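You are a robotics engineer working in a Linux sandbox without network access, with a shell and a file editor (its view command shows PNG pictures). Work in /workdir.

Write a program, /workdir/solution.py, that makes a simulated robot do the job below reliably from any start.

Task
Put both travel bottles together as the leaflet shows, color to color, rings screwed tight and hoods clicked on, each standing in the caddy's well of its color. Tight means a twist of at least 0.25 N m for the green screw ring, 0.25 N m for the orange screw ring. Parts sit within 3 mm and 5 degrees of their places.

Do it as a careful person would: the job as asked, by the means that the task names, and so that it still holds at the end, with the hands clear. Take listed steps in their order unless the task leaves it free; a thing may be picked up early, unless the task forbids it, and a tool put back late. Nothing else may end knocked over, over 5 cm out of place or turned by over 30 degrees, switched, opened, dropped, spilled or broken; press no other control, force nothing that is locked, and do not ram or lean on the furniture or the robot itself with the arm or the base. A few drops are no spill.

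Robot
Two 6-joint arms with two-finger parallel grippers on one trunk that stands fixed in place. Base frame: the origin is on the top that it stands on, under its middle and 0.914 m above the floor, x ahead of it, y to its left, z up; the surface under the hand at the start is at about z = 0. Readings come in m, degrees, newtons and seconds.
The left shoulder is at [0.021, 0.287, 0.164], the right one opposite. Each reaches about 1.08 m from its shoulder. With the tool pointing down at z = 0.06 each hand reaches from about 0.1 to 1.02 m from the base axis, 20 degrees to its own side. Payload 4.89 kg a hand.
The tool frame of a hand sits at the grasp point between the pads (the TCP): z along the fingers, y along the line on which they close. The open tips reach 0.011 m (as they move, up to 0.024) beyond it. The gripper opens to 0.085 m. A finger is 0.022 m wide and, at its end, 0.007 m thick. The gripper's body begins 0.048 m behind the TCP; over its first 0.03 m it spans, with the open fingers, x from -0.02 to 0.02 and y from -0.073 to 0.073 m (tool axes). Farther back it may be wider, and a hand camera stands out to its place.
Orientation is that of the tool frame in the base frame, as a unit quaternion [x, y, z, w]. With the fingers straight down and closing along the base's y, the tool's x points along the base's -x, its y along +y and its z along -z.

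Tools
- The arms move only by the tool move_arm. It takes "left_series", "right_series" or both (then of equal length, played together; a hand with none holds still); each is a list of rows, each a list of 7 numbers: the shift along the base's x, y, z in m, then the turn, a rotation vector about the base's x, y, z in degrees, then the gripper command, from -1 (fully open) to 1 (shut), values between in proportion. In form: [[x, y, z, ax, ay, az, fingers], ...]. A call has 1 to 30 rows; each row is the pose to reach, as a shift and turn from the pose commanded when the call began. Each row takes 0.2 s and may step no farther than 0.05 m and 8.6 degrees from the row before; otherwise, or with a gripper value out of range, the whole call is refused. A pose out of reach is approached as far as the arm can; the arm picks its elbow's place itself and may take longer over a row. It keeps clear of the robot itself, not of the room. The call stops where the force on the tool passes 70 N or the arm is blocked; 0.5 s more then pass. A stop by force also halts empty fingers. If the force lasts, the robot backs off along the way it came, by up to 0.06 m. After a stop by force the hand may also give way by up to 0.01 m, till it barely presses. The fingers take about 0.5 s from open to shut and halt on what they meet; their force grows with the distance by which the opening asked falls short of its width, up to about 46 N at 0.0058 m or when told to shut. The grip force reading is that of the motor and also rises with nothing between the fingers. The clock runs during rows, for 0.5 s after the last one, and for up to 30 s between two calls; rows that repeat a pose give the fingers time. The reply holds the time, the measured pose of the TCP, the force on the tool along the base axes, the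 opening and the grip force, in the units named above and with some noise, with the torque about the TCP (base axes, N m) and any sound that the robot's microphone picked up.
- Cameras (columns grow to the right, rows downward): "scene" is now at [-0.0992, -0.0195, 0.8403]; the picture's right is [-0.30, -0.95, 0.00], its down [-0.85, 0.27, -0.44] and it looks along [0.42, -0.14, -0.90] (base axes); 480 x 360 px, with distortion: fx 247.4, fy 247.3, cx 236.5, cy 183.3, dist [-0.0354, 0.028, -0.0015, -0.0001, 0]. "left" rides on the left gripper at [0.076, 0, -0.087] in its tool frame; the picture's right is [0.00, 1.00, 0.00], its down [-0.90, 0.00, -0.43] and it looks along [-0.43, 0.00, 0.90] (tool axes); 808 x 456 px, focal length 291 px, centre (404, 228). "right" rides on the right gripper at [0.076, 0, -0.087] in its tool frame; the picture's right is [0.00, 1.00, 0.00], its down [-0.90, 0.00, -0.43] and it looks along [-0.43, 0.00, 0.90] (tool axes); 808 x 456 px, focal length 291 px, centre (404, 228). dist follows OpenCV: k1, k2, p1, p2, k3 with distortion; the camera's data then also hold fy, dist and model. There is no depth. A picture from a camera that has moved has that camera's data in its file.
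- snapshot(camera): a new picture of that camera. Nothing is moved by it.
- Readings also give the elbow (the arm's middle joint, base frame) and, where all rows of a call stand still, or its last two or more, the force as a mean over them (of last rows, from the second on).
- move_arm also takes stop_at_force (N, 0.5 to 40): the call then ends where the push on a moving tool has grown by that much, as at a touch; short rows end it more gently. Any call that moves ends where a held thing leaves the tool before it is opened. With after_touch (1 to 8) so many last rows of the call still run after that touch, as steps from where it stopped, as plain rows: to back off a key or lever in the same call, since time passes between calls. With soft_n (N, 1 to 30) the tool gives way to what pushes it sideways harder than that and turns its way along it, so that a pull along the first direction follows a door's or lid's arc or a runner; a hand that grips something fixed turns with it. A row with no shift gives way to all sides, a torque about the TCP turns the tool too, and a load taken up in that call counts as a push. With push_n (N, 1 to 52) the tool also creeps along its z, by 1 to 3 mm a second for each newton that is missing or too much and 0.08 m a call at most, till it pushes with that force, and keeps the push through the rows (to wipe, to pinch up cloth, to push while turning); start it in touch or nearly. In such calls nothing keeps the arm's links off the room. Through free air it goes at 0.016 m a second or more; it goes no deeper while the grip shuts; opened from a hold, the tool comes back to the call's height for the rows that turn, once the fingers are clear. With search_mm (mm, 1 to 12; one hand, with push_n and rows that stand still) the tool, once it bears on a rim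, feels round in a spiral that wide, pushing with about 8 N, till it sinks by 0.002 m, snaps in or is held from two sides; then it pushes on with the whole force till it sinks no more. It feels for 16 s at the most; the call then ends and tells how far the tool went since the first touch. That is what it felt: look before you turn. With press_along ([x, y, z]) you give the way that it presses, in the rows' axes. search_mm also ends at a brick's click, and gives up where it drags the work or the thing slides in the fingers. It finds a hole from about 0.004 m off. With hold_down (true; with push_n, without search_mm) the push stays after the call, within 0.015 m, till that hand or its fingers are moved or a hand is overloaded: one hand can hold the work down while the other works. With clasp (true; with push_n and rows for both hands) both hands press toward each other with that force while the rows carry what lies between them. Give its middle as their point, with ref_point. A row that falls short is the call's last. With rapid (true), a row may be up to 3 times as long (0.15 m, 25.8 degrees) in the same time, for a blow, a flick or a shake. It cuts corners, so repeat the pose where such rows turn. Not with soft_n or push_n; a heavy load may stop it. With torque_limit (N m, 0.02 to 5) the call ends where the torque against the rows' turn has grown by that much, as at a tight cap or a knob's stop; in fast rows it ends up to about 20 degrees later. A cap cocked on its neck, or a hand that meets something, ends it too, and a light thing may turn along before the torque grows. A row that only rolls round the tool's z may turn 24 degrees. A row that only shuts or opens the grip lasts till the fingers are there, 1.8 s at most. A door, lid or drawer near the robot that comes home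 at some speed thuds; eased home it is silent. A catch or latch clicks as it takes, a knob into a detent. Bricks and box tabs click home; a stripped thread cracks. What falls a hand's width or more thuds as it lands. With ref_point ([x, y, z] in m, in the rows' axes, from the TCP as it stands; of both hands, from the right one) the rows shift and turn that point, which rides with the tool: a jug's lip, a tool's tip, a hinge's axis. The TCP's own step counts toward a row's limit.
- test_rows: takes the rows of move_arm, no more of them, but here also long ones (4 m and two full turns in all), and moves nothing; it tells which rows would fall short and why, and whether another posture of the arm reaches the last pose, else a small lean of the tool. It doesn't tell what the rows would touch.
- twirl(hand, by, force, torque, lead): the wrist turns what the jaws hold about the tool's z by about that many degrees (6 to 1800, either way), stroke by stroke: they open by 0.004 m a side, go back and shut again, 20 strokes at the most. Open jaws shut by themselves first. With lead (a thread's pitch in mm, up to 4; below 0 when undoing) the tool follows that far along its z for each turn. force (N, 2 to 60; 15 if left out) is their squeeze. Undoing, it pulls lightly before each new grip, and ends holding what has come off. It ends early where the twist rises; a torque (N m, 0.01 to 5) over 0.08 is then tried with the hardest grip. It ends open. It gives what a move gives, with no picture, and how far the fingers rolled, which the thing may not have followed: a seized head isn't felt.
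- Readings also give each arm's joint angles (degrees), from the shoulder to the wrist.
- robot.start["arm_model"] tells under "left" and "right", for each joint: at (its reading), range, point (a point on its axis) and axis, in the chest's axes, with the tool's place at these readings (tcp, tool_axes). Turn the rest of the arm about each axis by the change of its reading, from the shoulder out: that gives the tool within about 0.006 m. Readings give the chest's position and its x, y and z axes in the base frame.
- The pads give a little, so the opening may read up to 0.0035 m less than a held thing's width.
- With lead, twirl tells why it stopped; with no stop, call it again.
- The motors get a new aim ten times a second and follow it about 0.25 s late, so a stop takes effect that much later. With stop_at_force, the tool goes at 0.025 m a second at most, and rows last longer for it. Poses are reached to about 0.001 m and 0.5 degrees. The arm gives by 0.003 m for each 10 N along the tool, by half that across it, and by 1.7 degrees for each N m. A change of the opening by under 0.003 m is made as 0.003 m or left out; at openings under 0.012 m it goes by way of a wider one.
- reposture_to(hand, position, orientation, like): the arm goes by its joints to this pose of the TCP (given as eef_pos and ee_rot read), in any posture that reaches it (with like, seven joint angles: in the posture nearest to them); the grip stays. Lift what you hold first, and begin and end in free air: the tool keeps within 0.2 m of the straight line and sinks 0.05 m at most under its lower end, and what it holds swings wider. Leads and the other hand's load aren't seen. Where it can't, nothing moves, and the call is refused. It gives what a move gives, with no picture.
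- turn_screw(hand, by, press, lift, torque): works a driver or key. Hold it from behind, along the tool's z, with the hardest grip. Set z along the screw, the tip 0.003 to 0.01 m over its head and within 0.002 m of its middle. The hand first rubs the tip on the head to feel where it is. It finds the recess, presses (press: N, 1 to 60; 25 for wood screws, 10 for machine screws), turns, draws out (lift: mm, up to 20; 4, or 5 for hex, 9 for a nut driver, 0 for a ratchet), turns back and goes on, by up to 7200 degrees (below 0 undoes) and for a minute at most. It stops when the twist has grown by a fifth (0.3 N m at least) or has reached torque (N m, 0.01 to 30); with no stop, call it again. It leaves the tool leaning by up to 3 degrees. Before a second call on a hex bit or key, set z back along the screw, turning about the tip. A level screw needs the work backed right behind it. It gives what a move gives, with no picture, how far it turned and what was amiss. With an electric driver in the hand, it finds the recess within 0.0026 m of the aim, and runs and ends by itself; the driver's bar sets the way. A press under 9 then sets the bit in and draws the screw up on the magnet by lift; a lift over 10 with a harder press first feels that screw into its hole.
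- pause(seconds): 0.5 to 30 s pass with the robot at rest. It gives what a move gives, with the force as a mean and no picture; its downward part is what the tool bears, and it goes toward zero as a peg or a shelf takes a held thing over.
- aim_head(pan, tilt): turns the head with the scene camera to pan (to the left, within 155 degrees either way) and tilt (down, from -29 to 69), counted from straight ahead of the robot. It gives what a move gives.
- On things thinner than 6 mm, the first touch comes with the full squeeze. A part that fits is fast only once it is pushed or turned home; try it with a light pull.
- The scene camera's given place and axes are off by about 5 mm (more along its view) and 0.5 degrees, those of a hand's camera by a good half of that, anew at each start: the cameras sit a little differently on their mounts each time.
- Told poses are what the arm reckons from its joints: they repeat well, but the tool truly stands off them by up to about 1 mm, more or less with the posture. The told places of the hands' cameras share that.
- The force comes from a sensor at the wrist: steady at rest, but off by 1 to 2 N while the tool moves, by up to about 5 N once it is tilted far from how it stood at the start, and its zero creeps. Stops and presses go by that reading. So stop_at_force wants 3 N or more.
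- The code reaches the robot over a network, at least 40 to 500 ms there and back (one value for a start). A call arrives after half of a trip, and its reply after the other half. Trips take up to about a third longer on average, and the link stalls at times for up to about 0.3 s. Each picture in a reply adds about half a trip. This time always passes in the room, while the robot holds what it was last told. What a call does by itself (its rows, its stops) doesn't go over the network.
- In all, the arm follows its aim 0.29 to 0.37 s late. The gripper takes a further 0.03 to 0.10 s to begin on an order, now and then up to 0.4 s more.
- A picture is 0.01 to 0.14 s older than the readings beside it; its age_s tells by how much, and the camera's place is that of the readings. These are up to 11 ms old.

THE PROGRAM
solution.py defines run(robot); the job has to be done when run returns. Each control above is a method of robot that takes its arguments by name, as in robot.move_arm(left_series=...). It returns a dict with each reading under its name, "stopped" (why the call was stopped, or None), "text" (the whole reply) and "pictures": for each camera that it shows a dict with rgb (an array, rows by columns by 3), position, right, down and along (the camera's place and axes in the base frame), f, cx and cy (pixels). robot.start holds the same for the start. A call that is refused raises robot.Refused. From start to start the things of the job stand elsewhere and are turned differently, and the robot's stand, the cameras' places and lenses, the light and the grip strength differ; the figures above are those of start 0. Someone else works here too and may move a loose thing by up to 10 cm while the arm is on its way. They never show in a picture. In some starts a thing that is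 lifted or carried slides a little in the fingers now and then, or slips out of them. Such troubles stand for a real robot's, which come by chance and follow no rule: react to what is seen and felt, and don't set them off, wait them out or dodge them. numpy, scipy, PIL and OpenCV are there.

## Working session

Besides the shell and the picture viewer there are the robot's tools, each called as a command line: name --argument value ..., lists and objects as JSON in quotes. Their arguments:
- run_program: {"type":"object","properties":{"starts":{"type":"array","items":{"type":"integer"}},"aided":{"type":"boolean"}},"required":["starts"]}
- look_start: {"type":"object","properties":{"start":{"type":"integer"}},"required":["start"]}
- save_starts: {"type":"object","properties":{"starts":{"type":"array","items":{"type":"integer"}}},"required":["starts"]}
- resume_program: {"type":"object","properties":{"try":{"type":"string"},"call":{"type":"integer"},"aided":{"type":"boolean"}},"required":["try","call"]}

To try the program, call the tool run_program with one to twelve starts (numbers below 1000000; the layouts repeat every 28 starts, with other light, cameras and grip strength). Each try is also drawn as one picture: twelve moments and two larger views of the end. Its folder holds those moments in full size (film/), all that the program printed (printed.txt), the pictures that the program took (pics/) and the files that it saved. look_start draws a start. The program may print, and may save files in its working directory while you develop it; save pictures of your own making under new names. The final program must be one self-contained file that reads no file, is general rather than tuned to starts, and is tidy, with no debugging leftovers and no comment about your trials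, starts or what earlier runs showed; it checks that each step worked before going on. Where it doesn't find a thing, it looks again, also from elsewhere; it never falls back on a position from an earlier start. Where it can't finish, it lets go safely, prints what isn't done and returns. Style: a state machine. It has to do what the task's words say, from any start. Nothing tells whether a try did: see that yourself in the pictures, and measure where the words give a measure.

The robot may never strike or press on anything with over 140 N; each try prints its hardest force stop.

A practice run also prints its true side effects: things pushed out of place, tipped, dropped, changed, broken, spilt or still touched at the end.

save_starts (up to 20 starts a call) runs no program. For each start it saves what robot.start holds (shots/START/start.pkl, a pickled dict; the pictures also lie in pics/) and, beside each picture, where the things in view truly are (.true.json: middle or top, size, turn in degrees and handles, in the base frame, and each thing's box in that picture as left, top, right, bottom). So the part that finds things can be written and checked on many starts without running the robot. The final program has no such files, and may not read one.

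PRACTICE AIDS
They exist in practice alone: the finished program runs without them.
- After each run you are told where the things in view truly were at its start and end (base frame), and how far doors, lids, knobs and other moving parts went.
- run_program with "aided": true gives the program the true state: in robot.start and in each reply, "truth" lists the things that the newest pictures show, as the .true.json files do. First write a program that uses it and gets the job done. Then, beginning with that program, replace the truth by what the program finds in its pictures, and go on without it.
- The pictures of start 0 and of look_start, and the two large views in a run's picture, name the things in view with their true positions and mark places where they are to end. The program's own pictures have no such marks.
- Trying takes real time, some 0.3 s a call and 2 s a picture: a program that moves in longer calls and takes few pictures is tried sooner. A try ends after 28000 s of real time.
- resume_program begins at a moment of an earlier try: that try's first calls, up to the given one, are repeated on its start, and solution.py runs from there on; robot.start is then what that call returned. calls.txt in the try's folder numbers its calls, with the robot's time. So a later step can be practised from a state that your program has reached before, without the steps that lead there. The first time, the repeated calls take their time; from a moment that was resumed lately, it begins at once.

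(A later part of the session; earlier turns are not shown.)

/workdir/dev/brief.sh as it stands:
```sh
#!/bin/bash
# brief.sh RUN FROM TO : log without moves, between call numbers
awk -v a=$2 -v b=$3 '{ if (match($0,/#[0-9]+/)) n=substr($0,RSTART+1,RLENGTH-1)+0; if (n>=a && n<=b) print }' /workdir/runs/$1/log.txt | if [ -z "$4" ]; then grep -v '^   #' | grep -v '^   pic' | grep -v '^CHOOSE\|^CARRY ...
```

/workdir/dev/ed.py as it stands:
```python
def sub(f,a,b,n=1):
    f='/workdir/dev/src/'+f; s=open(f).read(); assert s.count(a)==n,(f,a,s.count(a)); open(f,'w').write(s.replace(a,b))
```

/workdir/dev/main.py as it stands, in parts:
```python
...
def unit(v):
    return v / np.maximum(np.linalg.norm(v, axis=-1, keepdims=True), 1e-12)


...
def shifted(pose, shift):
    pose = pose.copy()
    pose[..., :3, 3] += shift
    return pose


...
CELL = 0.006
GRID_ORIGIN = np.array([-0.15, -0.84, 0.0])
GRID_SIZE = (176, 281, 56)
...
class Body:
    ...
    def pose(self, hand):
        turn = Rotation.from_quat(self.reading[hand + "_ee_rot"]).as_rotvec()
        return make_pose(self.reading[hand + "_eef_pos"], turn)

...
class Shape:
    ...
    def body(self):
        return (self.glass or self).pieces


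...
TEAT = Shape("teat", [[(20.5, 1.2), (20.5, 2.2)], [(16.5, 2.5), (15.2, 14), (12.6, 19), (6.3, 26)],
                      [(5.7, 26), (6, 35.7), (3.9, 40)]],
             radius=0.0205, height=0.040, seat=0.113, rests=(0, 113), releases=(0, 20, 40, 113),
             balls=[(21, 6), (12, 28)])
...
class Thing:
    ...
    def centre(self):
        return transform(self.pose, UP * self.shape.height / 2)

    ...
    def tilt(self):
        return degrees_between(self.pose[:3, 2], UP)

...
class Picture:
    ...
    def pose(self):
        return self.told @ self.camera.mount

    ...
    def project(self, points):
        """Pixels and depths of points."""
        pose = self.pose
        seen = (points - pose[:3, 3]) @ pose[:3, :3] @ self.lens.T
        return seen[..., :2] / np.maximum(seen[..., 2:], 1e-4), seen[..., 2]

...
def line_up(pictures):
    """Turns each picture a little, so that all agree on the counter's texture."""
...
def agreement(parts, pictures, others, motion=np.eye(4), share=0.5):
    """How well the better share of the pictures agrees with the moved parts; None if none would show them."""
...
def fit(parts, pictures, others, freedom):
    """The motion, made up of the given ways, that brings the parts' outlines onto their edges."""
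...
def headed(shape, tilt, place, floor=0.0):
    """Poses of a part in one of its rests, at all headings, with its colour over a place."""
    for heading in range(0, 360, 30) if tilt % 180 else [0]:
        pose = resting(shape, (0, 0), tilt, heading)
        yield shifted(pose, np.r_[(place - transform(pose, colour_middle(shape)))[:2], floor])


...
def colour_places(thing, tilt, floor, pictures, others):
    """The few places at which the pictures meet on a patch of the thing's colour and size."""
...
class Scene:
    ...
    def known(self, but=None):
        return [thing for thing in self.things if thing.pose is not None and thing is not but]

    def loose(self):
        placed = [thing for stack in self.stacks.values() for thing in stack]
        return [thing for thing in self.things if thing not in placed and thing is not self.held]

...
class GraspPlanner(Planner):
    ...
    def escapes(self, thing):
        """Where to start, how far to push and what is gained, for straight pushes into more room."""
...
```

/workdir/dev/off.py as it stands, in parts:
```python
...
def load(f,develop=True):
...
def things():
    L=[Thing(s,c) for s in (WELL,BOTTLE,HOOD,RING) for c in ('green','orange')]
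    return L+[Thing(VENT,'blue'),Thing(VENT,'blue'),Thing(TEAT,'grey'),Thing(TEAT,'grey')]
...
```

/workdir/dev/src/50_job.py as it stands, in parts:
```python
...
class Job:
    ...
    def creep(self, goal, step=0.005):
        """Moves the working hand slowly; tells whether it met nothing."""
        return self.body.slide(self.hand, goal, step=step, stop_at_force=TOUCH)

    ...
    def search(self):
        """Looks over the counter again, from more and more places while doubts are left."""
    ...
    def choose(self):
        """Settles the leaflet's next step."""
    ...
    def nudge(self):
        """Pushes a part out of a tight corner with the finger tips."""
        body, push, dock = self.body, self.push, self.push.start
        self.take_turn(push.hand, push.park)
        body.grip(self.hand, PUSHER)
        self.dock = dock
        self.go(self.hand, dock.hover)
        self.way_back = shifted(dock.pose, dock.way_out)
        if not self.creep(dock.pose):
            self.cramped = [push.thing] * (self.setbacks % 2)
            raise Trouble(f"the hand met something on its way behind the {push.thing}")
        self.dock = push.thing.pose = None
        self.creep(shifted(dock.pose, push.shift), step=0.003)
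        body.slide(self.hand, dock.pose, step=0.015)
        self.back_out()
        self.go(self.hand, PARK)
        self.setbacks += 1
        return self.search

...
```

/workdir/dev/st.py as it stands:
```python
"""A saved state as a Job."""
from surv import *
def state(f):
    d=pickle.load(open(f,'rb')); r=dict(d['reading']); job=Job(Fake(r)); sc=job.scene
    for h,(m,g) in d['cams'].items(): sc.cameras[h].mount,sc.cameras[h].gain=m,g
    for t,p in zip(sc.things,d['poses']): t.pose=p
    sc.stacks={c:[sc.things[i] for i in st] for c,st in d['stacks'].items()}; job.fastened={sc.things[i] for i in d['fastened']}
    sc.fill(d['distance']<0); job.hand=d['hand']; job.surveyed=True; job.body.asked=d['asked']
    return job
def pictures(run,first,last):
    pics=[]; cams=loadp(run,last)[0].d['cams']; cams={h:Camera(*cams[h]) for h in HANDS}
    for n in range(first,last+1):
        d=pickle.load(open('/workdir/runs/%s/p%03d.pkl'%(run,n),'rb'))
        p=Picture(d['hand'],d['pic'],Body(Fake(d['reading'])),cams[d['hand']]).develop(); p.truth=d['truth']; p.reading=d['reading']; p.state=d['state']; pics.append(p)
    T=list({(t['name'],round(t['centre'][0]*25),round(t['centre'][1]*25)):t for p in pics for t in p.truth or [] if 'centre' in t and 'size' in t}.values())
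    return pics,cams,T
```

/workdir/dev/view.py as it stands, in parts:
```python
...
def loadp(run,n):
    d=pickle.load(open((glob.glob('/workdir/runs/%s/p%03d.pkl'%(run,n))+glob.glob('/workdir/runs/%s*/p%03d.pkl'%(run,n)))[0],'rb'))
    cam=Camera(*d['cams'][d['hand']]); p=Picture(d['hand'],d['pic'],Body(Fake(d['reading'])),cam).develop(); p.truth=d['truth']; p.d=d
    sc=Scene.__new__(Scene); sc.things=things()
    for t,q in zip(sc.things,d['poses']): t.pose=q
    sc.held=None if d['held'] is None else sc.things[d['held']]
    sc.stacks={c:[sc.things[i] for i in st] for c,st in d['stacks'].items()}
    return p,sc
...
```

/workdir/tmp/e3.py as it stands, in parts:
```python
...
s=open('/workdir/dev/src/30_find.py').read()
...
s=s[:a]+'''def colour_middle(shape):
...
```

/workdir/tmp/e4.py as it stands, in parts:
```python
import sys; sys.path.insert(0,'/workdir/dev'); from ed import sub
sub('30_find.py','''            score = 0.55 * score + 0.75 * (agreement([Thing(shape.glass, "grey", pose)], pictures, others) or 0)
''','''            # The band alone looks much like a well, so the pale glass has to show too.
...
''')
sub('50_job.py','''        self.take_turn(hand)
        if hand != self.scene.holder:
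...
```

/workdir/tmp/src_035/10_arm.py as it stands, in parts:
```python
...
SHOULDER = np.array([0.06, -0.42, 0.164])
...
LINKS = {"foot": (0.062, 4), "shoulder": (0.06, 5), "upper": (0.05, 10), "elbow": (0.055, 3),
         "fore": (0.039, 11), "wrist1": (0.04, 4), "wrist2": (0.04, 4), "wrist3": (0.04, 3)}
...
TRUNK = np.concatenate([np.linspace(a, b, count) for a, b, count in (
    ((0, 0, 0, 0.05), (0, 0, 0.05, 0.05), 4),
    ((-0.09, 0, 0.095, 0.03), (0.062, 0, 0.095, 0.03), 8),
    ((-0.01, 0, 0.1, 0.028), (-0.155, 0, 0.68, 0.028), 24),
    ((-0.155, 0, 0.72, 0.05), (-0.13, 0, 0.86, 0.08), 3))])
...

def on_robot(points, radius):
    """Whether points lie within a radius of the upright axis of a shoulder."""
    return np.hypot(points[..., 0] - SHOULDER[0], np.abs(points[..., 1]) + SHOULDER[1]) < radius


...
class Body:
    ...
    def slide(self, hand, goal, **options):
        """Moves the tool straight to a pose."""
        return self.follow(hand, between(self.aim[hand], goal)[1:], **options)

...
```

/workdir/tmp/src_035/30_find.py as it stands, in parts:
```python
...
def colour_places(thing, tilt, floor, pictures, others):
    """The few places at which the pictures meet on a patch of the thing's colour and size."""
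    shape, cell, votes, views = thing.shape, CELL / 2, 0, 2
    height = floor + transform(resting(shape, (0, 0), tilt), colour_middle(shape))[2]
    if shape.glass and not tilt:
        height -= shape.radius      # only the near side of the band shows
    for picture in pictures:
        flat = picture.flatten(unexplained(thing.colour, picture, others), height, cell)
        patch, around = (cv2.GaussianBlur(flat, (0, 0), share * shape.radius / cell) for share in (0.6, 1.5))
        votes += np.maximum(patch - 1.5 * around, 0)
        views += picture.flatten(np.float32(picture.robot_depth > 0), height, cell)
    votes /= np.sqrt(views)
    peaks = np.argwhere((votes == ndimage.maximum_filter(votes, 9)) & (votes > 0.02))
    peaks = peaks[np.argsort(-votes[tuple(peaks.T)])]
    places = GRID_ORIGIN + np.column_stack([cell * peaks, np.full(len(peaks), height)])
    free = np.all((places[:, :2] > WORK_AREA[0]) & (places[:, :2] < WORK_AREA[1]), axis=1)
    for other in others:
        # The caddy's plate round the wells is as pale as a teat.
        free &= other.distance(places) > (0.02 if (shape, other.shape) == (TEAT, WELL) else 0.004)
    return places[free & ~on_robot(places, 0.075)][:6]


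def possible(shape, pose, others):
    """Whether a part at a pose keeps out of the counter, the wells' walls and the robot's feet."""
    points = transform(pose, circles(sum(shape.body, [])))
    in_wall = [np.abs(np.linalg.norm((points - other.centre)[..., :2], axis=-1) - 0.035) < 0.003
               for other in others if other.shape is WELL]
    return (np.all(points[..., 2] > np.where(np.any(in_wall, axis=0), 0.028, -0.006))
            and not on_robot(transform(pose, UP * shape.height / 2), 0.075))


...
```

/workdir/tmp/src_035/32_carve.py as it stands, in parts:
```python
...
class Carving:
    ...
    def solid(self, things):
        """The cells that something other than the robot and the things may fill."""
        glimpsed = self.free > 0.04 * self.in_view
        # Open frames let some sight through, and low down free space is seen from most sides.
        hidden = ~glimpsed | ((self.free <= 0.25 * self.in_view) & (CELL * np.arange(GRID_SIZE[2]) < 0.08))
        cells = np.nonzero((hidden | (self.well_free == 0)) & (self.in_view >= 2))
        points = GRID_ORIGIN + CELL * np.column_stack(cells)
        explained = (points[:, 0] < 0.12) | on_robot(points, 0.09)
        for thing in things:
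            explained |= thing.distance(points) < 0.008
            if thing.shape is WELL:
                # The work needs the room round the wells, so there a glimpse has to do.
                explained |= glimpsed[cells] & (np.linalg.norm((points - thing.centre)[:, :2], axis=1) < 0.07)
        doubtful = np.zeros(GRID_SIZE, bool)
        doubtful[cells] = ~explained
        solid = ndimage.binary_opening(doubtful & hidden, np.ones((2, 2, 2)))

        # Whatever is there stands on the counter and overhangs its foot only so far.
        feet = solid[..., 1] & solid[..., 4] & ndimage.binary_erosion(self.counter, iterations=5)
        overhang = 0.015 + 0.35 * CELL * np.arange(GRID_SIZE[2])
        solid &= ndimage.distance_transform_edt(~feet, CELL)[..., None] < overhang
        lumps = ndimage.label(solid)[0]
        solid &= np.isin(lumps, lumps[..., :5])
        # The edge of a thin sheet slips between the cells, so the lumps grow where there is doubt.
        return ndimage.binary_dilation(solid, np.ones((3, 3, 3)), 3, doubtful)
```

View /workdir/runs/034_start98/film.png

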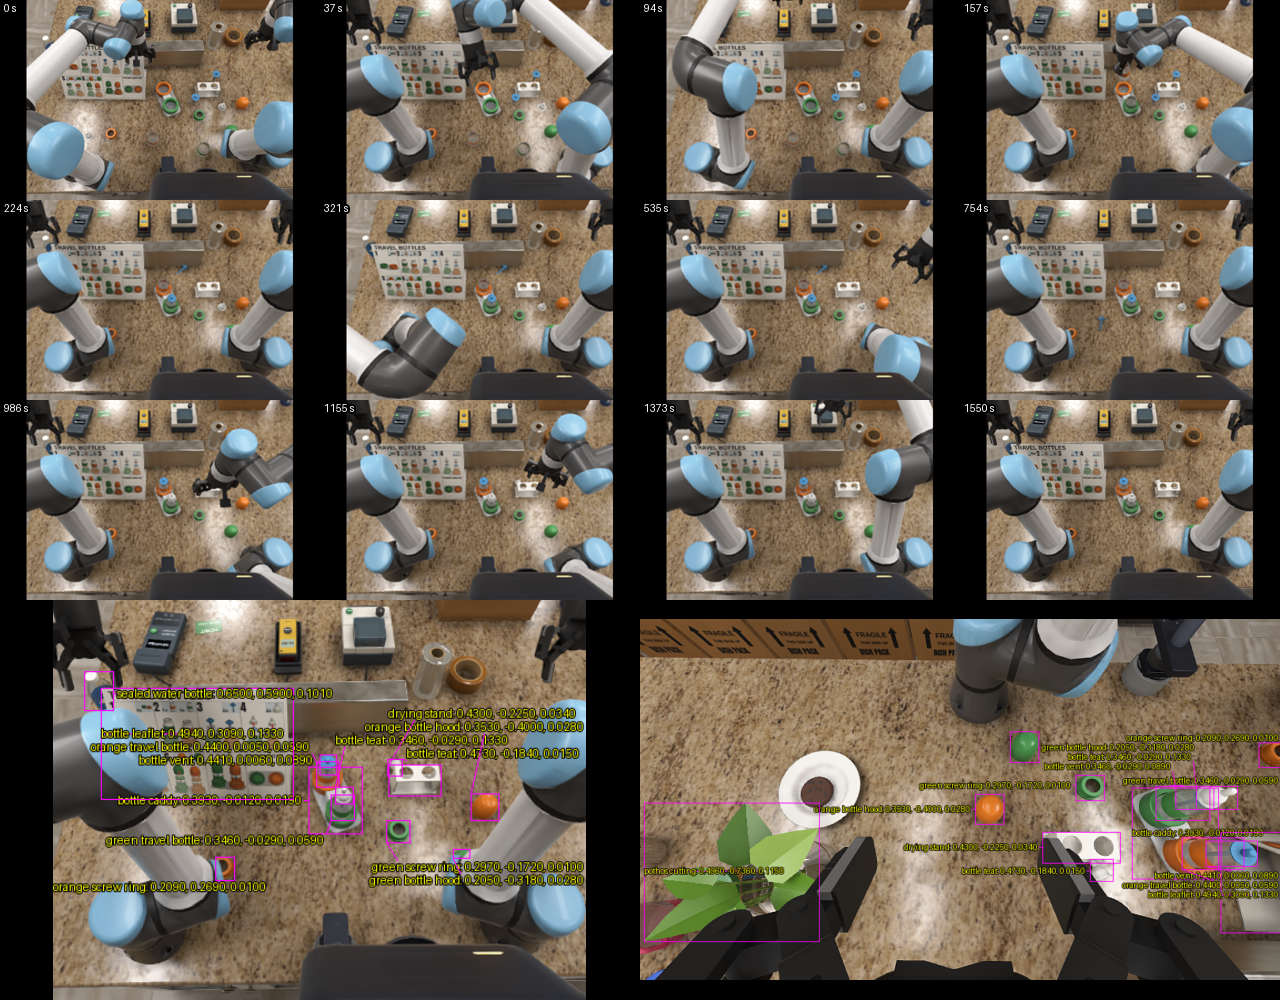

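```bash
cd /workdir && export OMP_NUM_THREADS=1 && cat > tmp/t90.py <<'E'
import sys; sys.path.insert(0,'/workdir/dev')
from st import *
for a in sys.argv[1:]:
    run,n,xy=a.split(':'); job=state('/workdir/runs/%s/s%03d.pkl'%(run,int(n))); sc=job.scene; pl=job.planner
    x=np.array(list(map(float,xy.split(','))))
    th=min([t for t in sc.loose() if t.pose is not None],key=lambda t:np.linalg.norm(t.centre[:2]-x))
    print(a,th,th.centre.round(3),'tilt',th.tilt.round(),'axis',th.pose[:3,2].round(2))
    i,j=((th.centre-GRID_ORIGIN)/CELL)[:2].round().astype(int)
    top=((sc.distance<0)*(np.arange(GRID_SIZE[2])+1)).max(2)
    for r in range(i+16,i-15,-1):
        print('%.3f '%(GRID_ORIGIN[0]+r*CELL)+''.join(('*' if (r,c)==(i,j) else ('.' if top[r,c]==0 else '0123456789abcdefghijklmnopqrstuvwxyzZZZZZZZZZZZZZZZZZZZZZZZ'[top[r,c]])) for c in range(j+22,j-23,-1)))
    es=list(pl.escapes(th)); print(len(es),[((1000*s[:2]).round().tolist(),round(g,3)) for f,s,g in es[::6]])
E
python3 tmp/t90.py 034_start98:737:0.473,-0.184; python3 tmp/t74.py 034_start98:737:0.473,-0.184 034_start98:532:0.473,-0.184
```

```text
034_start98:737:0.473,-0.184 green ring [ 0.295 -0.172  0.01 ] tilt 0.0 axis [0. 0. 1.]
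0.390 .............................................
0.384 .............................................
0.378 .............................................
0.372 .............................................
0.366 .............................................
0.360 .............................................
0.354 .............................................
0.348 .............................................
0.342 .............................................
0.336 .............................................
0.330 .............................................
0.324 .............................................
0.318 .............................................
0.312 .............................................
0.306 .............................................
0.300 .............................................
0.294 ......................*......................
0.288 .............................................
0.282 .............................................
0.276 .............................................
0.270 .............................................
0.264 .............................................
0.258 .............................................
0.252 .............................................
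0.246 .............................................
0.240 .............................................
0.234 .............................................
0.228 .............................................
0.222 .............................................
0.216 .............................................
0.210 .............................................
0 []
034_start98:737:0.473,-0.184 green ring 0.0
  d 0 None 0s
  d 2 None 0s
034_start98:532:0.473,-0.184 green ring 0.0
  d 0 None 0s
  d 2 None 0s
```

```bash
cd /workdir && dev/brief.sh 034_start89 150 900 | grep -v "^SEARCH\|^GLANCE" | cut -c1-150 | grep -i "setback\|drop\|nudge\|push\|approach\|set_down\|transfer" | tail -50; cat runs/034_start89/printed.txt | cut -c1-120 | tail -25
```

```text
APPROACH #157
APPROACH #174
APPROACH #193
APPROACH #213
APPROACH #233
DROP grey teat 193.8 -49.1 180.1
TROUBLE the left arm was stopped on its way: dev drop
NUDGE #258
NUDGE #335
NUDGE #397
NUDGE #462
NUDGE #494
NUDGE #555
Setback: the green bottle is not where it was.
Setback: the right arm was stopped on its way: dev drop.
Setback: the green bottle does not sit in its place.
Setback: the left arm was stopped on its way: dev drop.
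Setback: I find no clear grasp for a teat.
Setback: I find no clear grasp for a teat.
Setback: I find no clear grasp for a teat.
Setback: I find no clear grasp for a teat.
Setback: I find no clear grasp for a teat.
Setback: I find no clear grasp for a teat.
Not done for the green bottle: put in the ring, put in the hood.
Not done for the orange bottle: put in the teat, put in the ring, put in the hood.
```

```bash
cd /workdir && export OMP_NUM_THREADS=1 && python3 - <<'E'
import sys; sys.path.insert(0,'/workdir/dev')
from st import *
for run in ('034_start98','034_start89'):
  for f in sorted(glob.glob('/workdir/runs/%s/s*.pkl'%run)):
    d=pickle.load(open(f,'rb')); n=int(f[-7:-4])
    if n<(480 if '98' in run else 230): continue
    T=things()
    out=[]
    for t,p in zip(T,d['poses']):
        if t.shape is TEAT:
            t.pose=p; out.append(None if p is None else (t.centre.round(3).tolist(),int(t.tilt),p[:3,2].round(1).tolist()))
    print(run,n,out)
E
dev/brief.sh 034_start89 250 620 1 | grep -v "^   pic" | awk '/NUDGE/{c=9} c>0{print; c--}' | cut -c1-150 | head -70
```

```text
034_start98 480 [([0.346, -0.031, 0.133], 0, [0.0, 0.0, 1.0]), ([0.044, -0.001, 0.012], 113, [0.3, 0.9, -0.4])]
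034_start98 492 [([0.345, -0.029, 0.133], 0, [0.0, 0.0, 1.0]), ([0.044, -0.001, 0.012], 113, [0.3, 0.9, -0.4])]
034_start98 532 [([0.345, -0.029, 0.133], 0, [0.0, 0.0, 1.0]), ([0.044, -0.001, 0.012], 113, [0.3, 0.9, -0.4])]
034_start98 545 [([0.345, -0.029, 0.133], 0, [0.0, 0.0, 1.0]), ([0.044, -0.001, 0.012], 113, [0.3, 0.9, -0.4])]
034_start98 557 [([0.345, -0.029, 0.133], 0, [0.0, 0.0, 1.0]), ([0.044, -0.001, 0.012], 113, [0.3, 0.9, -0.4])]
034_start98 599 [([0.345, -0.029, 0.133], 0, [0.0, 0.0, 1.0]), ([0.044, -0.001, 0.012], 113, [0.3, 0.9, -0.4])]
034_start98 610 [([0.345, -0.029, 0.133], 0, [0.0, 0.0, 1.0]), ([0.044, -0.001, 0.012], 113, [0.3, 0.9, -0.4])]
034_start98 622 [([0.345, -0.029, 0.133], 0, [0.0, 0.0, 1.0]), ([0.044, -0.001, 0.012], 113, [0.3, 0.9, -0.4])]
034_start98 660 [([0.345, -0.029, 0.133], 0, [0.0, 0.0, 1.0]), ([0.044, -0.001, 0.012], 113, [0.3, 0.9, -0.4])]
034_start98 672 [([0.345, -0.029, 0.133], 0, [0.0, 0.0, 1.0]), ([0.044, -0.001, 0.012], 113, [0.3, 0.9, -0.4])]
034_start98 684 [([0.345, -0.029, 0.133], 0, [0.0, 0.0, 1.0]), ([0.044, -0.001, 0.012], 113, [0.3, 0.9, -0.4])]
034_start98 724 [([0.345, -0.029, 0.133], 0, [0.0, 0.0, 1.0]), ([0.044, -0.001, 0.012], 113, [0.3, 0.9, -0.4])]
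034_start98 737 [([0.345, -0.029, 0.133], 0, [0.0, 0.0, 1.0]), ([0.044, -0.001, 0.012], 113, [0.3, 0.9, -0.4])]
034_start89 233 [([0.141, 0.278, 0.02], 0, [0.0, 0.0, 1.0]), ([0.294, -0.095, 0.133], 0, [0.0, 0.0, 1.0])]
034_start89 258 [([0.102, -0.025, 0.012], 113, [0.5, 0.8, -0.4]), ([0.294, -0.095, 0.133], 0, [0.0, 0.0, 1.0])]
034_start89 310 [([0.093, 0.001, 0.012], 113, [-0.1, 0.9, -0.4]), ([0.294, -0.095, 0.133], 0, [0.0, 0.0, 1.0])]
034_start89 323 [([0.093, 0.001, 0.012], 113, [-0.1, 0.9, -0.4]), ([0.294, -0.095, 0.133], 0, [0.0, 0.0, 1.0])]
034_start89 335 [([0.093, 0.0, 0.012], 113, [-0.1, 0.9, -0.4]), ([0.294, -0.095, 0.133], 0, [0.0, 0.0, 1.0])]
034_start89 384 [([0.09, -0.008, 0.012], 113, [0.2, 0.9, -0.4]), ([0.294, -0.095, 0.133], 0, [0.0, 0.0, 1.0])]
034_start89 397 [([0.09, -0.008, 0.012], 113, [0.2, 0.9, -0.4]), ([0.294, -0.095, 0.133], 0, [0.0, 0.0, 1.0])]
034_start89 421 [([0.103, -0.022, 0.012], 113, [0.3, 0.9, -0.4]), ([0.294, -0.095, 0.133], 0, [0.0, 0.0, 1.0])]
034_start89 462 [([0.102, -0.023, 0.012], 113, [0.3, 0.9, -0.4]), ([0.294, -0.095, 0.133], 0, [0.0, 0.0, 1.0])]
034_start89 482 [([0.118, -0.035, 0.012], 113, [0.2, 0.9, -0.4]), ([0.294, -0.095, 0.133], 0, [0.0, 0.0, 1.0])]
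034_start89 494 [([0.118, -0.035, 0.012], 113, [0.2, 0.9, -0.4]), ([0.294, -0.095, 0.133], 0, [0.0, 0.0, 1.0])]
034_start89 542 [([0.123, -0.029, 0.012], 113, [0.2, 0.9, -0.4]), ([0.294, -0.095, 0.133], 0, [0.0, 0.0, 1.0])]
034_start89 555 [([0.123, -0.029, 0.012], 113, [0.2, 0.9, -0.4]), ([0.294, -0.095, 0.133], 0, [0.0, 0.0, 1.0])]
NUDGE #258
   grey teat 102.5 -24.7 12.2 tilt 113 left tool 25 shift 80.4 67.5 0.0 cost 0.7
   #259 t459 l n2 [0.0 0.0 0.0]  -> 391.0 332.4 341.5 F 1.5 -1.4 0.0 Tz -0.10 w 2.3 g 0 q6 46
   #260 t463 l n14 [-263.5 -416.5 -202.2]  -> 127.2 -84.0 139.6 F 1.3 0.6 1.0 Tz 0.08 w 2.3 g 0 q6 37
   #261 t468 l n24 [-47.6 17.3 -108.8] {'stop_at_force': 6.0} -> 80.0 -67.1 31.1 F 1.4 0.5 0.8 Tz 0.06 w 2.3 g 0 q6 40
   #262 t475 l n29 [65.8 55.3 -0.1] {'stop_at_force': 6.0} -> 145.6 -11.5 30.8 F 1.0 0.2 0.6 Tz 0.03 w 2.1 g 0 q6 31
   #263 t477 l n7 [14.6 12.2 -0.0] {'stop_at_force': 6.0} -> 160.6 0.8 30.9 F 0.4 0.3 0.3 Tz 0.03 w 2.3 g 0 q6 28
   #264 t480 l n8 [-80.5 -67.6 -0.0]  -> 79.1 -67.5 30.4 F 1.3 0.4 0.3 Tz 0.05 w 2.3 g 0 q6 40
   #265 t482 l n9 [47.9 -17.2 108.9]  -> 128.3 -84.0 139.9 F 0.8 0.6 -0.2 Tz 0.05 w 2.1 g 0 q6 37
NUDGE #335
   grey teat 92.6 0.4 11.9 tilt 113 left tool 25 shift 32.0 -55.4 0.0 cost 4.5
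   #336 t628 l n2 [0.0 0.0 0.0]  -> 338.9 297.0 341.8 F 1.3 -1.4 -0.6 Tz -0.08 w 2.3 g 0 q6 54
   #337 t633 l n21 [-111.1 -200.4 -153.8]  -> 228.0 97.0 187.9 F 1.8 -0.3 1.0 Tz -0.08 w 2.3 g 0 q6 -71
   #338 t635 l n7 [-90.1 -36.9 -48.8]  -> 137.8 59.5 139.6 F 1.7 -0.2 0.9 Tz -0.05 w 2.3 g 0 q6 -112
   #339 t640 l n25 [-43.9 -25.3 -108.8] {'stop_at_force': 6.0} -> 93.7 34.4 30.6 F 1.7 0.0 0.2 Tz -0.04 w 2.3 g 0 q6 -103
   #340 t643 l n22 [32.1 -55.4 -0.0] {'stop_at_force': 6.0} -> 102.9 19.7 31.8 F 1.2 1.3 3.4 Tz -0.04 w 2.1 g 0 q6 -103 stopped in row 8 (left hand): 
   #341 t644 l n2 [-8.9 14.7 -1.3]  -> 93.8 33.8 29.7 F 1.9 -1.0 0.2 Tz -0.12 w 2.3 g 0 q6 -104
   #342 t646 l n9 [44.0 25.5 109.0]  -> 137.5 60.4 138.5 F 1.5 -0.3 -0.6 Tz -0.08 w 2.3 g 0 q6 -113
NUDGE #397
   grey teat 89.7 -8.2 11.9 tilt 113 right tool 50 shift 51.3 -43.1 0.0 cost 8.1
   #398 t759 l n13 [159.7 88.1 46.9]  -> 461.9 462.5 388.9 F 1.1 0.6 0.5 Tz 0.07 w 85.1 g 0 q6 -14
   #399 t761 r n2 [0.0 0.0 0.0]  -> 461.5 -462.0 389.0 F 1.7 0.8 -3.1 Tz 0.06 w 2.1 g 0 q6 -14
   #400 t766 r n21 [-172.9 468.5 -206.8]  -> 288.8 5.9 181.9 F 1.3 -0.3 -3.2 Tz -0.08 w 2.1 g 0 q6 -135
   #401 t767 r n5 [-128.9 59.8 -46.8]  -> 160.3 66.1 135.4 F 1.6 -0.5 -3.3 Tz -0.13 w 2.1 g 0 q6 -164
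   #402 t768 r n1 [-0.1 -0.1 -30.0]  -> 159.6 66.0 105.3 F 1.2 -0.5 -3.1 Tz -0.07 w 2.1 g 0 q6 -164
   #403 t774 r n24 [-79.6 -46.0 -77.1] {'stop_at_force': 6.0} -> 80.0 19.8 28.1 F 1.3 0.0 -3.4 Tz -0.05 w 2.1 g 0 q6 -162
   #404 t777 r n23 [51.4 -43.1 0.0] {'stop_at_force': 6.0} -> 104.1 0.5 30.0 F 1.0 1.2 0.4 Tz -0.09 w 2.1 g 0 q6 -164 stopped in row 13 (right hand): 
NUDGE #462
   grey teat 102.5 -22.6 12.5 tilt 114 right tool 50 shift 51.7 -18.8 0.0 cost 5.4
   #463 t897 r n2 [0.0 0.0 0.0]  -> 714.1 -62.2 360.8 F 0.1 -0.5 0.8 Tz 0.03 w 2.8 g 0 q6 -146
   #464 t900 r n13 [-530.9 76.8 -64.7]  -> 182.1 14.1 296.3 F 1.9 0.7 -3.4 Tz 0.03 w 2.8 g 0 q6 -157
   #465 t902 r n5 [0.2 0.1 -190.1]  -> 183.3 14.9 106.8 F 1.3 0.4 -3.4 Tz 0.01 w 2.8 g 0 q6 -158
   #466 t907 r n25 [-90.6 -16.1 -77.3] {'stop_at_force': 6.0} -> 92.5 -1.0 28.8 F 1.5 0.5 -3.3 Tz 0.04 w 2.8 g 0 q6 -153
   #467 t910 r n19 [51.7 -18.9 0.0] {'stop_at_force': 6.0} -> 120.3 -11.4 29.5 F 1.1 1.1 -2.1 Tz 0.00 w 2.3 g 0 q6 -155 stopped in row 12 (right hand)
   #468 t912 r n2 [-27.9 10.0 -0.6]  -> 91.2 -2.0 28.4 F 1.8 0.5 -3.3 Tz 0.01 w 2.8 g 0 q6 -152
   #469 t914 r n9 [90.8 16.1 77.3]  -> 182.5 14.4 105.9 F 1.4 0.6 -3.4 Tz 0.02 w 2.8 g 0 q6 -157
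NUDGE #494
   grey teat 117.7 -34.6 12.2 tilt 114 right tool 25 shift 80.4 67.5 0.0 cost 2.8
   #495 t968 r n2 [0.0 0.0 0.0]  -> 354.2 -376.6 341.6 F 1.5 1.5 0.2 Tz 0.08 w 3.9 g 0 q6 37
   #496 t970 r n10 [-209.6 283.7 -172.2]  -> 144.6 -93.2 169.7 F 1.3 1.0 -1.8 Tz 0.05 w 3.9 g 0 q6 53
   #497 t972 r n1 [0.0 0.0 -30.0]  -> 144.6 -92.7 139.6 F 0.8 0.9 -1.1 Tz 0.07 w 3.9 g 0 q6 53
   #498 t977 r n24 [-47.6 17.3 -108.7] {'stop_at_force': 6.0} -> 97.4 -76.1 31.2 F 1.1 0.3 -1.2 Tz 0.04 w 3.9 g 0 q6 61
   #499 t979 r n29 [65.7 55.3 -0.1] {'stop_at_force': 6.0} -> 112.1 -62.7 31.6 F 1.1 0.7 -1.4 Tz 0.05 w 3.9 g 0 q6 61 stopped in row 9 (right hand): t
   #500 t980 r n2 [-15.0 -13.0 -0.7]  -> 97.2 -76.3 30.5 F 1.3 0.9 -1.5 Tz 0.07 w 3.9 g 0 q6 61
   #501 t983 r n9 [47.6 -17.2 108.9]  -> 144.9 -94.0 139.5 F 1.1 0.9 -2.0 Tz 0.04 w 3.9 g 0 q6 52
NUDGE #555
   grey teat 123.0 -28.8 12.3 tilt 114 right tool 25 shift 80.4 67.5 0.0 cost 2.4
   #556 t1096 r n2 [0.0 0.0 0.0]  -> 360.3 -379.7 342.2 F 1.1 1.2 -0.6 Tz 0.05 w 2.8 g 0 q6 20
   #557 t1099 r n11 [-209.0 301.3 -202.3]  -> 151.2 -78.8 139.6 F 1.3 0.3 -1.4 Tz 0.03 w 2.8 g 0 q6 46
   #558 t1105 r n24 [-49.9 8.9 -108.7] {'stop_at_force': 6.0} -> 101.5 -69.7 31.2 F 1.0 0.5 -1.6 Tz 0.03 w 2.8 g 0 q6 53
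   #559 t1107 r n29 [65.1 54.7 -0.0] {'stop_at_force': 6.0} -> 119.0 -55.0 30.8 F 0.9 0.6 -1.6 Tz 0.02 w 2.8 g 0 q6 52 stopped in row 10 (right hand):
   #560 t1108 r n2 [-17.8 -14.5 0.2]  -> 100.9 -69.7 31.1 F 1.4 0.3 -1.4 Tz 0.02 w 2.8 g 0 q6 52
   #561 t1111 r n9 [50.0 -8.8 108.7]  -> 151.5 -78.7 140.1 F 0.9 0.6 -2.1 Tz 0.02 w 2.8 g 0 q6 45
   #562 t1112 r n1 [0.2 -0.3 30.3]  -> 151.2 -79.0 170.1 F 1.1 0.3 -2.0 Tz 0.00 w 2.8 g 0 q6 46
```

```bash
cd /workdir && export OMP_NUM_THREADS=1 && dev/brief.sh 034_start98 455 535 1 | grep -v "^   #" | cut -c1-130 | head -60; cat tmp/t73.py | head -40
```

```text
   sits grey teat False blue 1.00 score 0.05 ERR -127.9 154.8 118.0 tilt 105
   sits grey teat False blue 1.00 score 0.07 ERR -33.2 188.8 118.0 tilt 105
   search grey teat  0.73 44.5 -1.3 11.9 tilt 113
   sits grey teat False blue 1.00 score 0.05 ERR -127.9 154.8 118.0 tilt 105
   sits grey teat False blue 1.00 score 0.07 ERR -33.2 188.8 118.0 tilt 105
   search grey teat H 0.73 44.5 -1.3 11.9 tilt 113
   sits blue vent True 
   sits blue vent True 
CHOOSE #460
APPROACH #460
   grey teat 203.0 380.7 20.0 tilt 0 right lean 30 tries 2  park -18.0 cost 2.3
   pic 174 #465
   fit  grey teat dof 2 score 0.99 moved 1.2 -1.8 0.0 tilt 0.0 ERR 0.2 -2.1 0.0 tilt 0
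GRASP #465
   pic 175 #468
   fit  grey teat dof 2 score 0.83 moved 1.8 -0.6 0.0 tilt 0.0 ERR 2.0 -2.7 0.0 tilt 0
   pic 176 #472
   fit  grey teat dof 3 score 0.68 moved -1.3 1.0 -1.4 tilt 0.0 ERR 1.4 -0.7 -0.9 tilt 1
   fit  grey teat dof 3 score 0.67 moved -4.1 1.9 4.3 tilt 0.0 ERR -1.4 0.2 -3.2 tilt 1
CARRY #472
SEAT #473
   pic 177 #474
   fit  grey teat dof 3 score 0.85 moved -1.1 -1.5 -0.9 tilt 0.5 ERR -0.5 -3.1 -1.1 tilt 1
   fit  grey teat dof 3 score 0.82 moved -3.0 2.5 3.9 tilt 0.5 ERR -2.4 1.0 -4.3 tilt 1
   fit well+bottle blue vent dof 2 score 0.92 moved 0.6 -2.1 0.0 tilt 0.0 ERR -0.2 -1.4 0.5 tilt 0
VERIFY #479
   pic 178 #480
   fit well+bottle blue vent dof 2 score 0.94 moved 0.3 0.2 0.0 tilt 0.0 ERR 0.1 -2.2 0.5 tilt 0
   sits grey teat True blue 0.00 score 0.77 ERR 0.1 -2.2 0.0 tilt 0
CHOOSE #480
TROUBLE I find no clear grasp for a teat
RECOVER #480
GLANCE #480
SEARCH #480
   sits grey teat True blue 0.00 score 0.76 ERR -1.0 0.4 0.0 tilt 0
   sits blue vent True 
CHOOSE #492
TROUBLE I find no clear grasp for a teat
RECOVER #492
GLANCE #492
SEARCH #492
   sits grey teat True blue 0.00 score 0.76 ERR -1.1 0.2 0.0 tilt 0
   sits blue vent True 
   sits grey teat True blue 0.00 score 0.76 ERR -1.0 -0.2 0.0 tilt 0
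   sits blue vent True 
   sits grey teat True blue 0.00 score 0.78 ERR -0.9 -0.2 0.0 tilt 0
   sits blue vent True 
   sits grey teat True blue 0.00 score 0.78 ERR -0.7 -0.3 0.0 tilt 0
   sits blue vent True 
CHOOSE #532
TROUBLE I find no clear grasp for a teat
RECOVER #532
GLANCE #532
SEARCH #532
"""Search accuracy on recorded searches in which the missing part is not plainly upright."""
import os,sys
if os.environ.get('BASE'): sys.path.insert(0,'/workdir/tmp/base'); import main
import sys; sys.path.insert(0,'/workdir/dev')
from st import *
def key(th): return {'bottle':th.colour+' travel','ring':th.colour+' screw','hood':th.colour+' bottle hood','vent':'vent','teat':'teat'}[th.shape.name]
for run in sys.argv[1:]:
    fs=sorted(glob.glob('/workdir/runs/%s/p*.pkl'%run)); D=[pickle.load(open(f,'rb')) for f in fs]; st=[d['state'] for d in D]; seen=set()
    i=0
    while i<len(st):
        j=i
        while j<len(st) and st[j]==st[i]: j+=1
        if st[i]=='search' and j-i>=6 and any(p is None for p in D[i]['poses'][2:]):
            sc=loadp(run,i+1)[1]; sc.held=None; pics=None
            T=list({(t['name'],round(t['centre'][0]*25),round(t['centre'][1]*25)):t for d in D[i:min(j,i+12)] for t in d['truth'] or [] if 'centre' in t and 'size' in t}.values())
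            for th in Scene.missing(sc):
                if th.shape is WELL: continue
                c=[t for t in T if key(th) in t['name'] and all(np.linalg.norm(o.centre-t['centre'])>0.01 for o in sc.known() if o.shape is th.shape)]
                t=c[0] if c else dict(centre=[9,9,9],tilt=-1)
                k=(th.shape.name,tuple(np.round(t['centre'],2)))
                if k in seen or (t['tilt']==0 and abs(t['centre'][2]-th.shape.height/2)<0.003): continue
                seen.add(k); n=min(j-i,12)
                if pics is None:
                    pics=pictures(run,i+1,i+n)[0]; line_up(pics)
                places=[upright(s[0].centre,th.shape.seat) for s in sc.stacks.values() if due(th,s)]
                t0=time.time(); s,pose=search(th,pics,sc.known(),places); e=Thing(th.shape,'',pose)
                print(run[:3]+run[-3:],i+1,n,th.shape.name,'true z %.0f tilt %d'%(1000*t['centre'][2],t['tilt']),'| %.2f'%s,'' if pose is None else 'tilt %.0f err %.0f'%(e.tilt,1000*np.linalg.norm(e.centre-t['centre'])),'%.0fs'%(time.time()-t0),flush=True)
        i=j
```

```bash
cd /workdir && export OMP_NUM_THREADS=1 && dev/brief.sh 034_start98 0 460 | grep -i "search grey teat\|TROUBLE\|DROP\|^SEARCH" | cut -c1-110 | uniq | tail -32; dev/brief.sh 034_start98 400 460 1 | grep "pic" | tr -s ' ' | tr '\n' ' '; dev/brief.sh 034_start98 492 532 1 | grep "pic" | tr -s ' ' | tr '\n' ' '
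```

```text
DROP blue vent 406.6 -92.8 238.1
TROUBLE the left arm was stopped on its way: dev drop
SEARCH #122
TROUBLE I find no clear grasp for a vent
SEARCH #135
TROUBLE I find no clear grasp for a vent
SEARCH #177
TROUBLE the hand met something on its way behind the blue vent
SEARCH #196
TROUBLE I find no clear grasp for a vent
SEARCH #209
TROUBLE the hand met something on its way behind the blue vent
SEARCH #252
TROUBLE the hand met something on its way behind the blue vent
SEARCH #269
TROUBLE the hand met something on its way to the blue vent
SEARCH #290
TROUBLE the hand met something on its way behind the blue vent
SEARCH #339
SEARCH #370
DROP grey teat 363.7 -124.0 199.6
TROUBLE the left arm was stopped on its way: dev drop
SEARCH #416
   search grey teat  0.63 421.1 304.2 11.9 tilt 113
   search grey teat  0.68 482.5 -180.6 20.0 tilt 0
   search grey teat H 0.68 482.5 -180.6 20.0 tilt 0
   search grey teat  0.69 409.6 118.1 20.0 tilt 0
   search grey teat H 0.69 409.6 118.1 20.0 tilt 0
   search grey teat  0.73 44.5 -1.3 11.9 tilt 113
   search grey teat H 0.73 44.5 -1.3 11.9 tilt 113
 pic 150 #404  pic 151 #407  pic 152 #410  pic 153 #414 
```

```bash
cd /workdir && export OMP_NUM_THREADS=1 && cat > tmp/t91.py <<'E'
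import sys; sys.path.insert(0,'/workdir/dev')
from st import *
run='034_start98'
fs=sorted(glob.glob('/workdir/runs/%s/p*.pkl'%run)); st=[pickle.load(open(f,'rb'))['state'] for f in fs]
print([(i+1,s) for i,s in enumerate(st) if i>145 and s!=st[i-1]])
pics=pictures(run,154,173)[0]; line_up(pics)
sc=loadp(run,154)[1]; sc.held=None
th=[t for t in sc.things if t.shape is TEAT and t.pose is None][0]
for tilt in TEAT.rests:
    print(tilt,colour_places(th,tilt,0,pics,sc.known()).round(3).tolist())
tr=[t for p in pics for t in p.truth if 'teat' in t['name'] and abs(t['centre'][0]-0.473)<0.02][0]; print(tr)
for tilt in TEAT.rests:
  best=[]
  for pose in headed(TEAT,tilt,np.array(tr['centre'])):
    for fr in (on_counter,on_counter): pose=fit([Thing(TEAT,'grey',pose)],pics,sc.known(),fr(pose))@pose
    best.append((round(agreement([Thing(TEAT,'grey',pose)],pics,sc.known()),2),Thing(TEAT,'',pose).centre.round(3).tolist(),pose[:3,2].round(1).tolist()))
  print(tilt,sorted(best)[::-1][:3])
ims=[]
for p in pics:
  for pt in (np.array(tr['centre']),np.array([0.044,0,0.012])):
    px,d=p.project(pt); x,y=px.astype(int)
    if 40<x<768 and 40<y<416 and p.robot_depth[y,x]>0: ims.append(np.vstack([cv2.resize(p.rgb[y-40:y+40,x-40:x+40],(120,120)),cv2.resize(np.uint8(np.dstack([np.clip(p.tones['grey'][y-40:y+40,x-40:x+40],0,100)*2.5]*3)),(120,120))]))
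while len(ims)%10: ims.append(0*ims[0])
cv2.imwrite('/workdir/tmp/m.png',np.vstack([np.hstack(ims[k:k+10]) for k in range(0,len(ims),10)])[...,::-1])
E
python3 tmp/t91.py
```

```text
[(147, 'grasp'), (149, 'seat'), (150, 'verify'), (151, 'approach'), (152, 'grasp'), (154, 'search'), (174, 'approach'), (175, 'grasp'), (177, 'seat'), (178, 'verify'), (179, 'search')]
0 [[0.042, -0.003, 0.019], [0.483, -0.18, 0.019], [0.378, -0.747, 0.019], [0.708, -0.306, 0.019], [0.405, 0.114, 0.019], [0.417, -0.177, 0.019]]
113 [[0.042, -0.003, 0.012], [0.486, -0.18, 0.012], [0.375, -0.75, 0.012], [0.405, 0.114, 0.012], [0.417, -0.177, 0.012], [0.573, 0.504, 0.012]]
{'name': 'bottle teat', 'centre': [0.473, -0.184, 0.015], 'size': [0.041, 0.041, 0.04], 'yaw': -98.0, 'tilt': 105, 'foot_top_z': [-0.017, 0.047]}
0 [(np.float64(0.68), [0.481, -0.18, 0.02], [0.0, 0.0, 1.0])]
113 [(np.float64(0.73), [0.473, -0.184, 0.012], [-0.9, -0.2, -0.4]), (np.float64(0.73), [0.473, -0.184, 0.012], [-0.9, -0.2, -0.4]), (np.float64(0.73), [0.473, -0.184, 0.012], [-0.9, -0.2, -0.4])]
```

View /workdir/tmp/m.png

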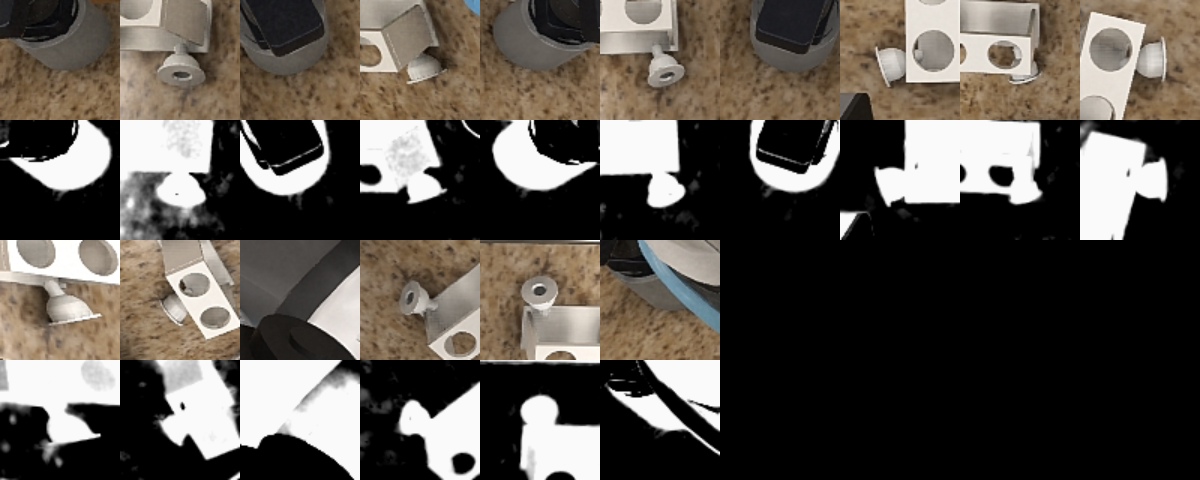

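```bash
cd /workdir && export OMP_NUM_THREADS=1 && grep -n "on_robot" dev/src/*.py && python3 - <<'E'
import sys
sys.path.insert(0,'/workdir/dev')
from ed import sub
sub('10_arm.py','''def on_robot(points, radius):
    """Whether points lie within a radius of the upright axis of a shoulder."""
    return np.hypot(points[..., 0] - SHOULDER[0], np.abs(points[..., 1]) + SHOULDER[1]) < radius
''','''def on_robot(points, margin=0.013):
    """Whether points lie over the foot of an arm or of the trunk, or within a margin of it."""
    x, y = points[..., 0], np.abs(points[..., 1])
    return ((np.hypot(x - SHOULDER[0], y + SHOULDER[1]) < LINKS["foot"][0] + margin)
            | (np.hypot(x, y) < TRUNK[0, 3] + margin))
''')
sub('30_find.py','~on_robot(places, 0.075)','~on_robot(places)')
sub('30_find.py','UP * shape.height / 2), 0.075))','UP * shape.height / 2)))')
sub('32_carve.py','on_robot(points, 0.09)','on_robot(points, 0.028)')
sub('50_job.py','''        self.creep(shifted(dock.pose, push.shift), step=0.003)
''','''        for _ in range(6):
            if self.creep(shifted(dock.pose, push.shift), step=0.003):
                break
            # A round part jams under the tips, and easing off frees it.
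            body.slide(self.hand, shifted(body.aim[self.hand], -0.005 * unit(push.shift)))
''')
E
python3 dev/build.py dev/tail_log.py && cat > tmp/t92.py <<'E'
import sys; sys.path.insert(0,'/workdir/dev')
from st import *
run='034_start98'
for last in (159,165,169,173):
    pics=pictures(run,154,last)[0]; line_up(pics)
    sc=loadp(run,154)[1]; sc.held=None
    th=[t for t in sc.things if t.shape is TEAT and t.pose is None][0]
    s,pose=search(th,pics,sc.known(),[]); e=Thing(TEAT,'',pose); print(last,round(s,2),e.centre.round(3),round(e.tilt),pose[:3,2].round(1))
job=state('/workdir/runs/%s/s480.pkl'%run); t=[t for t in job.scene.loose() if t.shape is TEAT][0]; t.pose=pose
for k in range(5):
    try:
        r=job.choose(); print(r.__name__,job.planner.daring,job.push and job.push.shift,job.transfer and (job.transfer.cost,len(job.transfer.spots))); break
    except Trouble as e: print(e)
E
python3 tmp/t92.py; sed -n 1,200p dev/tail_log.py | grep -n "resume" 
```

```text
dev/src/10_arm.py:149:def on_robot(points, radius):
dev/src/30_find.py:243:    return places[free & ~on_robot(places, 0.075)][:6]
dev/src/30_find.py:252:            and not on_robot(transform(pose, UP * shape.height / 2), 0.075))
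dev/src/32_carve.py:45:        explained = (points[:, 0] < 0.12) | on_robot(points, 0.09)
159 0.63 [0.421 0.304 0.012] 113 [ 0.9 -0.1 -0.4]
165 0.68 [ 0.482 -0.181  0.02 ] 0 [0. 0. 1.]
169 0.69 [0.41  0.118 0.02 ] 0 [0. 0. 1.]
173 0.71 [ 0.473 -0.184  0.012] 113 [-0.9 -0.2 -0.4]
approach 0 None (np.float64(11.365535725386072), 1)
76:        d=pickle.load(open(open('/workdir/tmp/resume.txt').read().strip(),'rb')); sc=job.scene
```

```bash
cd /workdir && sed -n 66,95p dev/tail_log.py && echo /workdir/runs/034_start89/s397.pkl > tmp/resume.txt && python3 - <<'E'
import pickle
d=pickle.load(open('/workdir/runs/034_start98/s480.pkl','rb'))
print([None if p is None else p[:3,3].round(2).tolist() for p in d['poses'][-2:]])
d['poses'][-1]=None
pickle.dump(d,open('/workdir/tmp/s98_480.pkl','wb'))
E
```

```text
        if name=='nudge':
            t=self.push; _log('  ',t.thing,_f(t.thing.centre),'tilt %.0f'%t.thing.tilt,t.hand,'tool %.0f'%degrees_between(-t.start.pose[:3,2],UP),'shift',_f(t.shift),'cost %.1f'%t.cost)
        try: return f(self)
        except Trouble as e: _log('TROUBLE',e); raise
    setattr(Job,name,g)
for _n in 'survey glance search choose approach grasp carry seat verify screw press recover finish set_down inspect nudge'.split():
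    if hasattr(Job,_n): _wrap(_n)
def run(robot):
    _S['t0']=time.time(); job=Job(_Spy(robot)); state=job.survey
    if robot.start['clock']>1:
        d=pickle.load(open(open('/workdir/tmp/resume.txt').read().strip(),'rb')); sc=job.scene
        for h,(m,g) in d['cams'].items(): sc.cameras[h].mount,sc.cameras[h].gain=m,g
        for t,p in zip(sc.things,d['poses']): t.pose=p
        sc.stacks={c:[sc.things[i] for i in st] for c,st in d['stacks'].items()}; job.fastened={sc.things[i] for i in d['fastened']}
        sc.fill(d['distance']<0); job.hand=d['hand']; job.surveyed=True; job.body.asked=d['asked']; state=job.choose
        if 'left_eef_pos' not in robot.start: job.body.reading=d['reading']
    try: job.run(state)
    except Exception: traceback.print_exc(); traceback.print_exc(file=_L)
[[0.35, -0.03, 0.11], [0.04, -0.02, 0.02]]
```

resume_program --try "034_start89" --call 397 --aided true

```text
start 89: the program ran to its end; ended at 1375 s after 320 calls; force stops 0; side effects: none; picture: runs/036_start89/film.png
truly, at the start (base frame, m): bottle caddy middle [0.252, -0.122, 0.019], turned -147.0 degrees; green travel bottle middle [0.208, -0.282, 0.053], turned -59.0 degrees; bottle vent middle [0.338, -0.254, 0.036], turned 158.0 degrees; orange travel bottle middle [0.182, 0.016, 0.053], turned 166.0 degrees; bottle vent middle [0.522, -0.16, 0.036], turned 71.0 degrees; bottle teat middle [0.139, 0.277, 0.02], turned -7.0 degrees; green screw ring middle [0.191, -0.55, 0.01], turned 119.0 degrees; green bottle hood middle [0.243, -0.401, 0.028], turned 35.0 degrees; orange screw ring middle [0.172, 0.158, 0.01], turned -37.0 degrees; orange bottle hood middle [0.345, -0.396, 0.028], turned -159.0 degrees; drying stand middle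 [0.43, -0.325, 0.034], turned -90.0 degrees; scanner cradle cord middle [0.738, 0.023, 0.011]; bottle leaflet middle [0.43, 0.227, 0.133], turned -74.0 degrees; label roll cover middle [0.878, -0.23, 0.111], turned to -0.0 degrees (shut 0.0, open 100.0); barcode scanner middle [0.92, 0.01, 0.036], turned 90.0 degrees
truly, at the end (base frame, m): bottle caddy middle [0.254, -0.121, 0.019], turned -148.0 degrees; green travel bottle middle [0.297, -0.095, 0.059], turned -82.0 degrees; bottle teat middle [0.298, -0.094, 0.133], turned -116.0 degrees; orange travel bottle middle [0.212, -0.148, 0.059], turned 140.0 degrees; bottle teat middle [0.212, -0.148, 0.133], turned 151.0 degrees; green screw ring middle [0.297, -0.095, 0.108], turned 33.0 degrees; green bottle hood middle [0.297, -0.095, 0.131], turned 95.0 degrees; orange screw ring middle [0.212, -0.148, 0.108], turned 99.0 degrees; orange bottle hood middle [0.212, -0.148, 0.131], turned -99.0 degrees; sealed water bottle middle [0.65, 0.49, 0.101], turned 90.0 degrees; drying stand middle [0.43, -0.325, 0.034], turned -90.0 degrees; bottle leaflet middle [0.43, 0.227, 0.133], turned -74.0 degrees; stretch wrap roll middle [0.75, -0.4, 0.075], turned 90.0 degrees
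truly, parts that move: label roll cover turns from 0 (shut) to 100 (open) degrees: -0 at the start, -0 to -0 on the way, -0 at the end; scan button slides from 0 (shut) to 2 (open) mm: -0 at the start, -0 to -0 on the way, -0 at the end; label printer print button slides from 0 (shut) to 2 (open) mm: -0 at the start, -0 to -0 on the way, -0 at the end
Setback: I find no clear grasp for a teat.
Setback: I find no clear grasp for a teat.
Setback: I find no clear grasp for a teat.
Both bottles are put together and stand in their wells.
```

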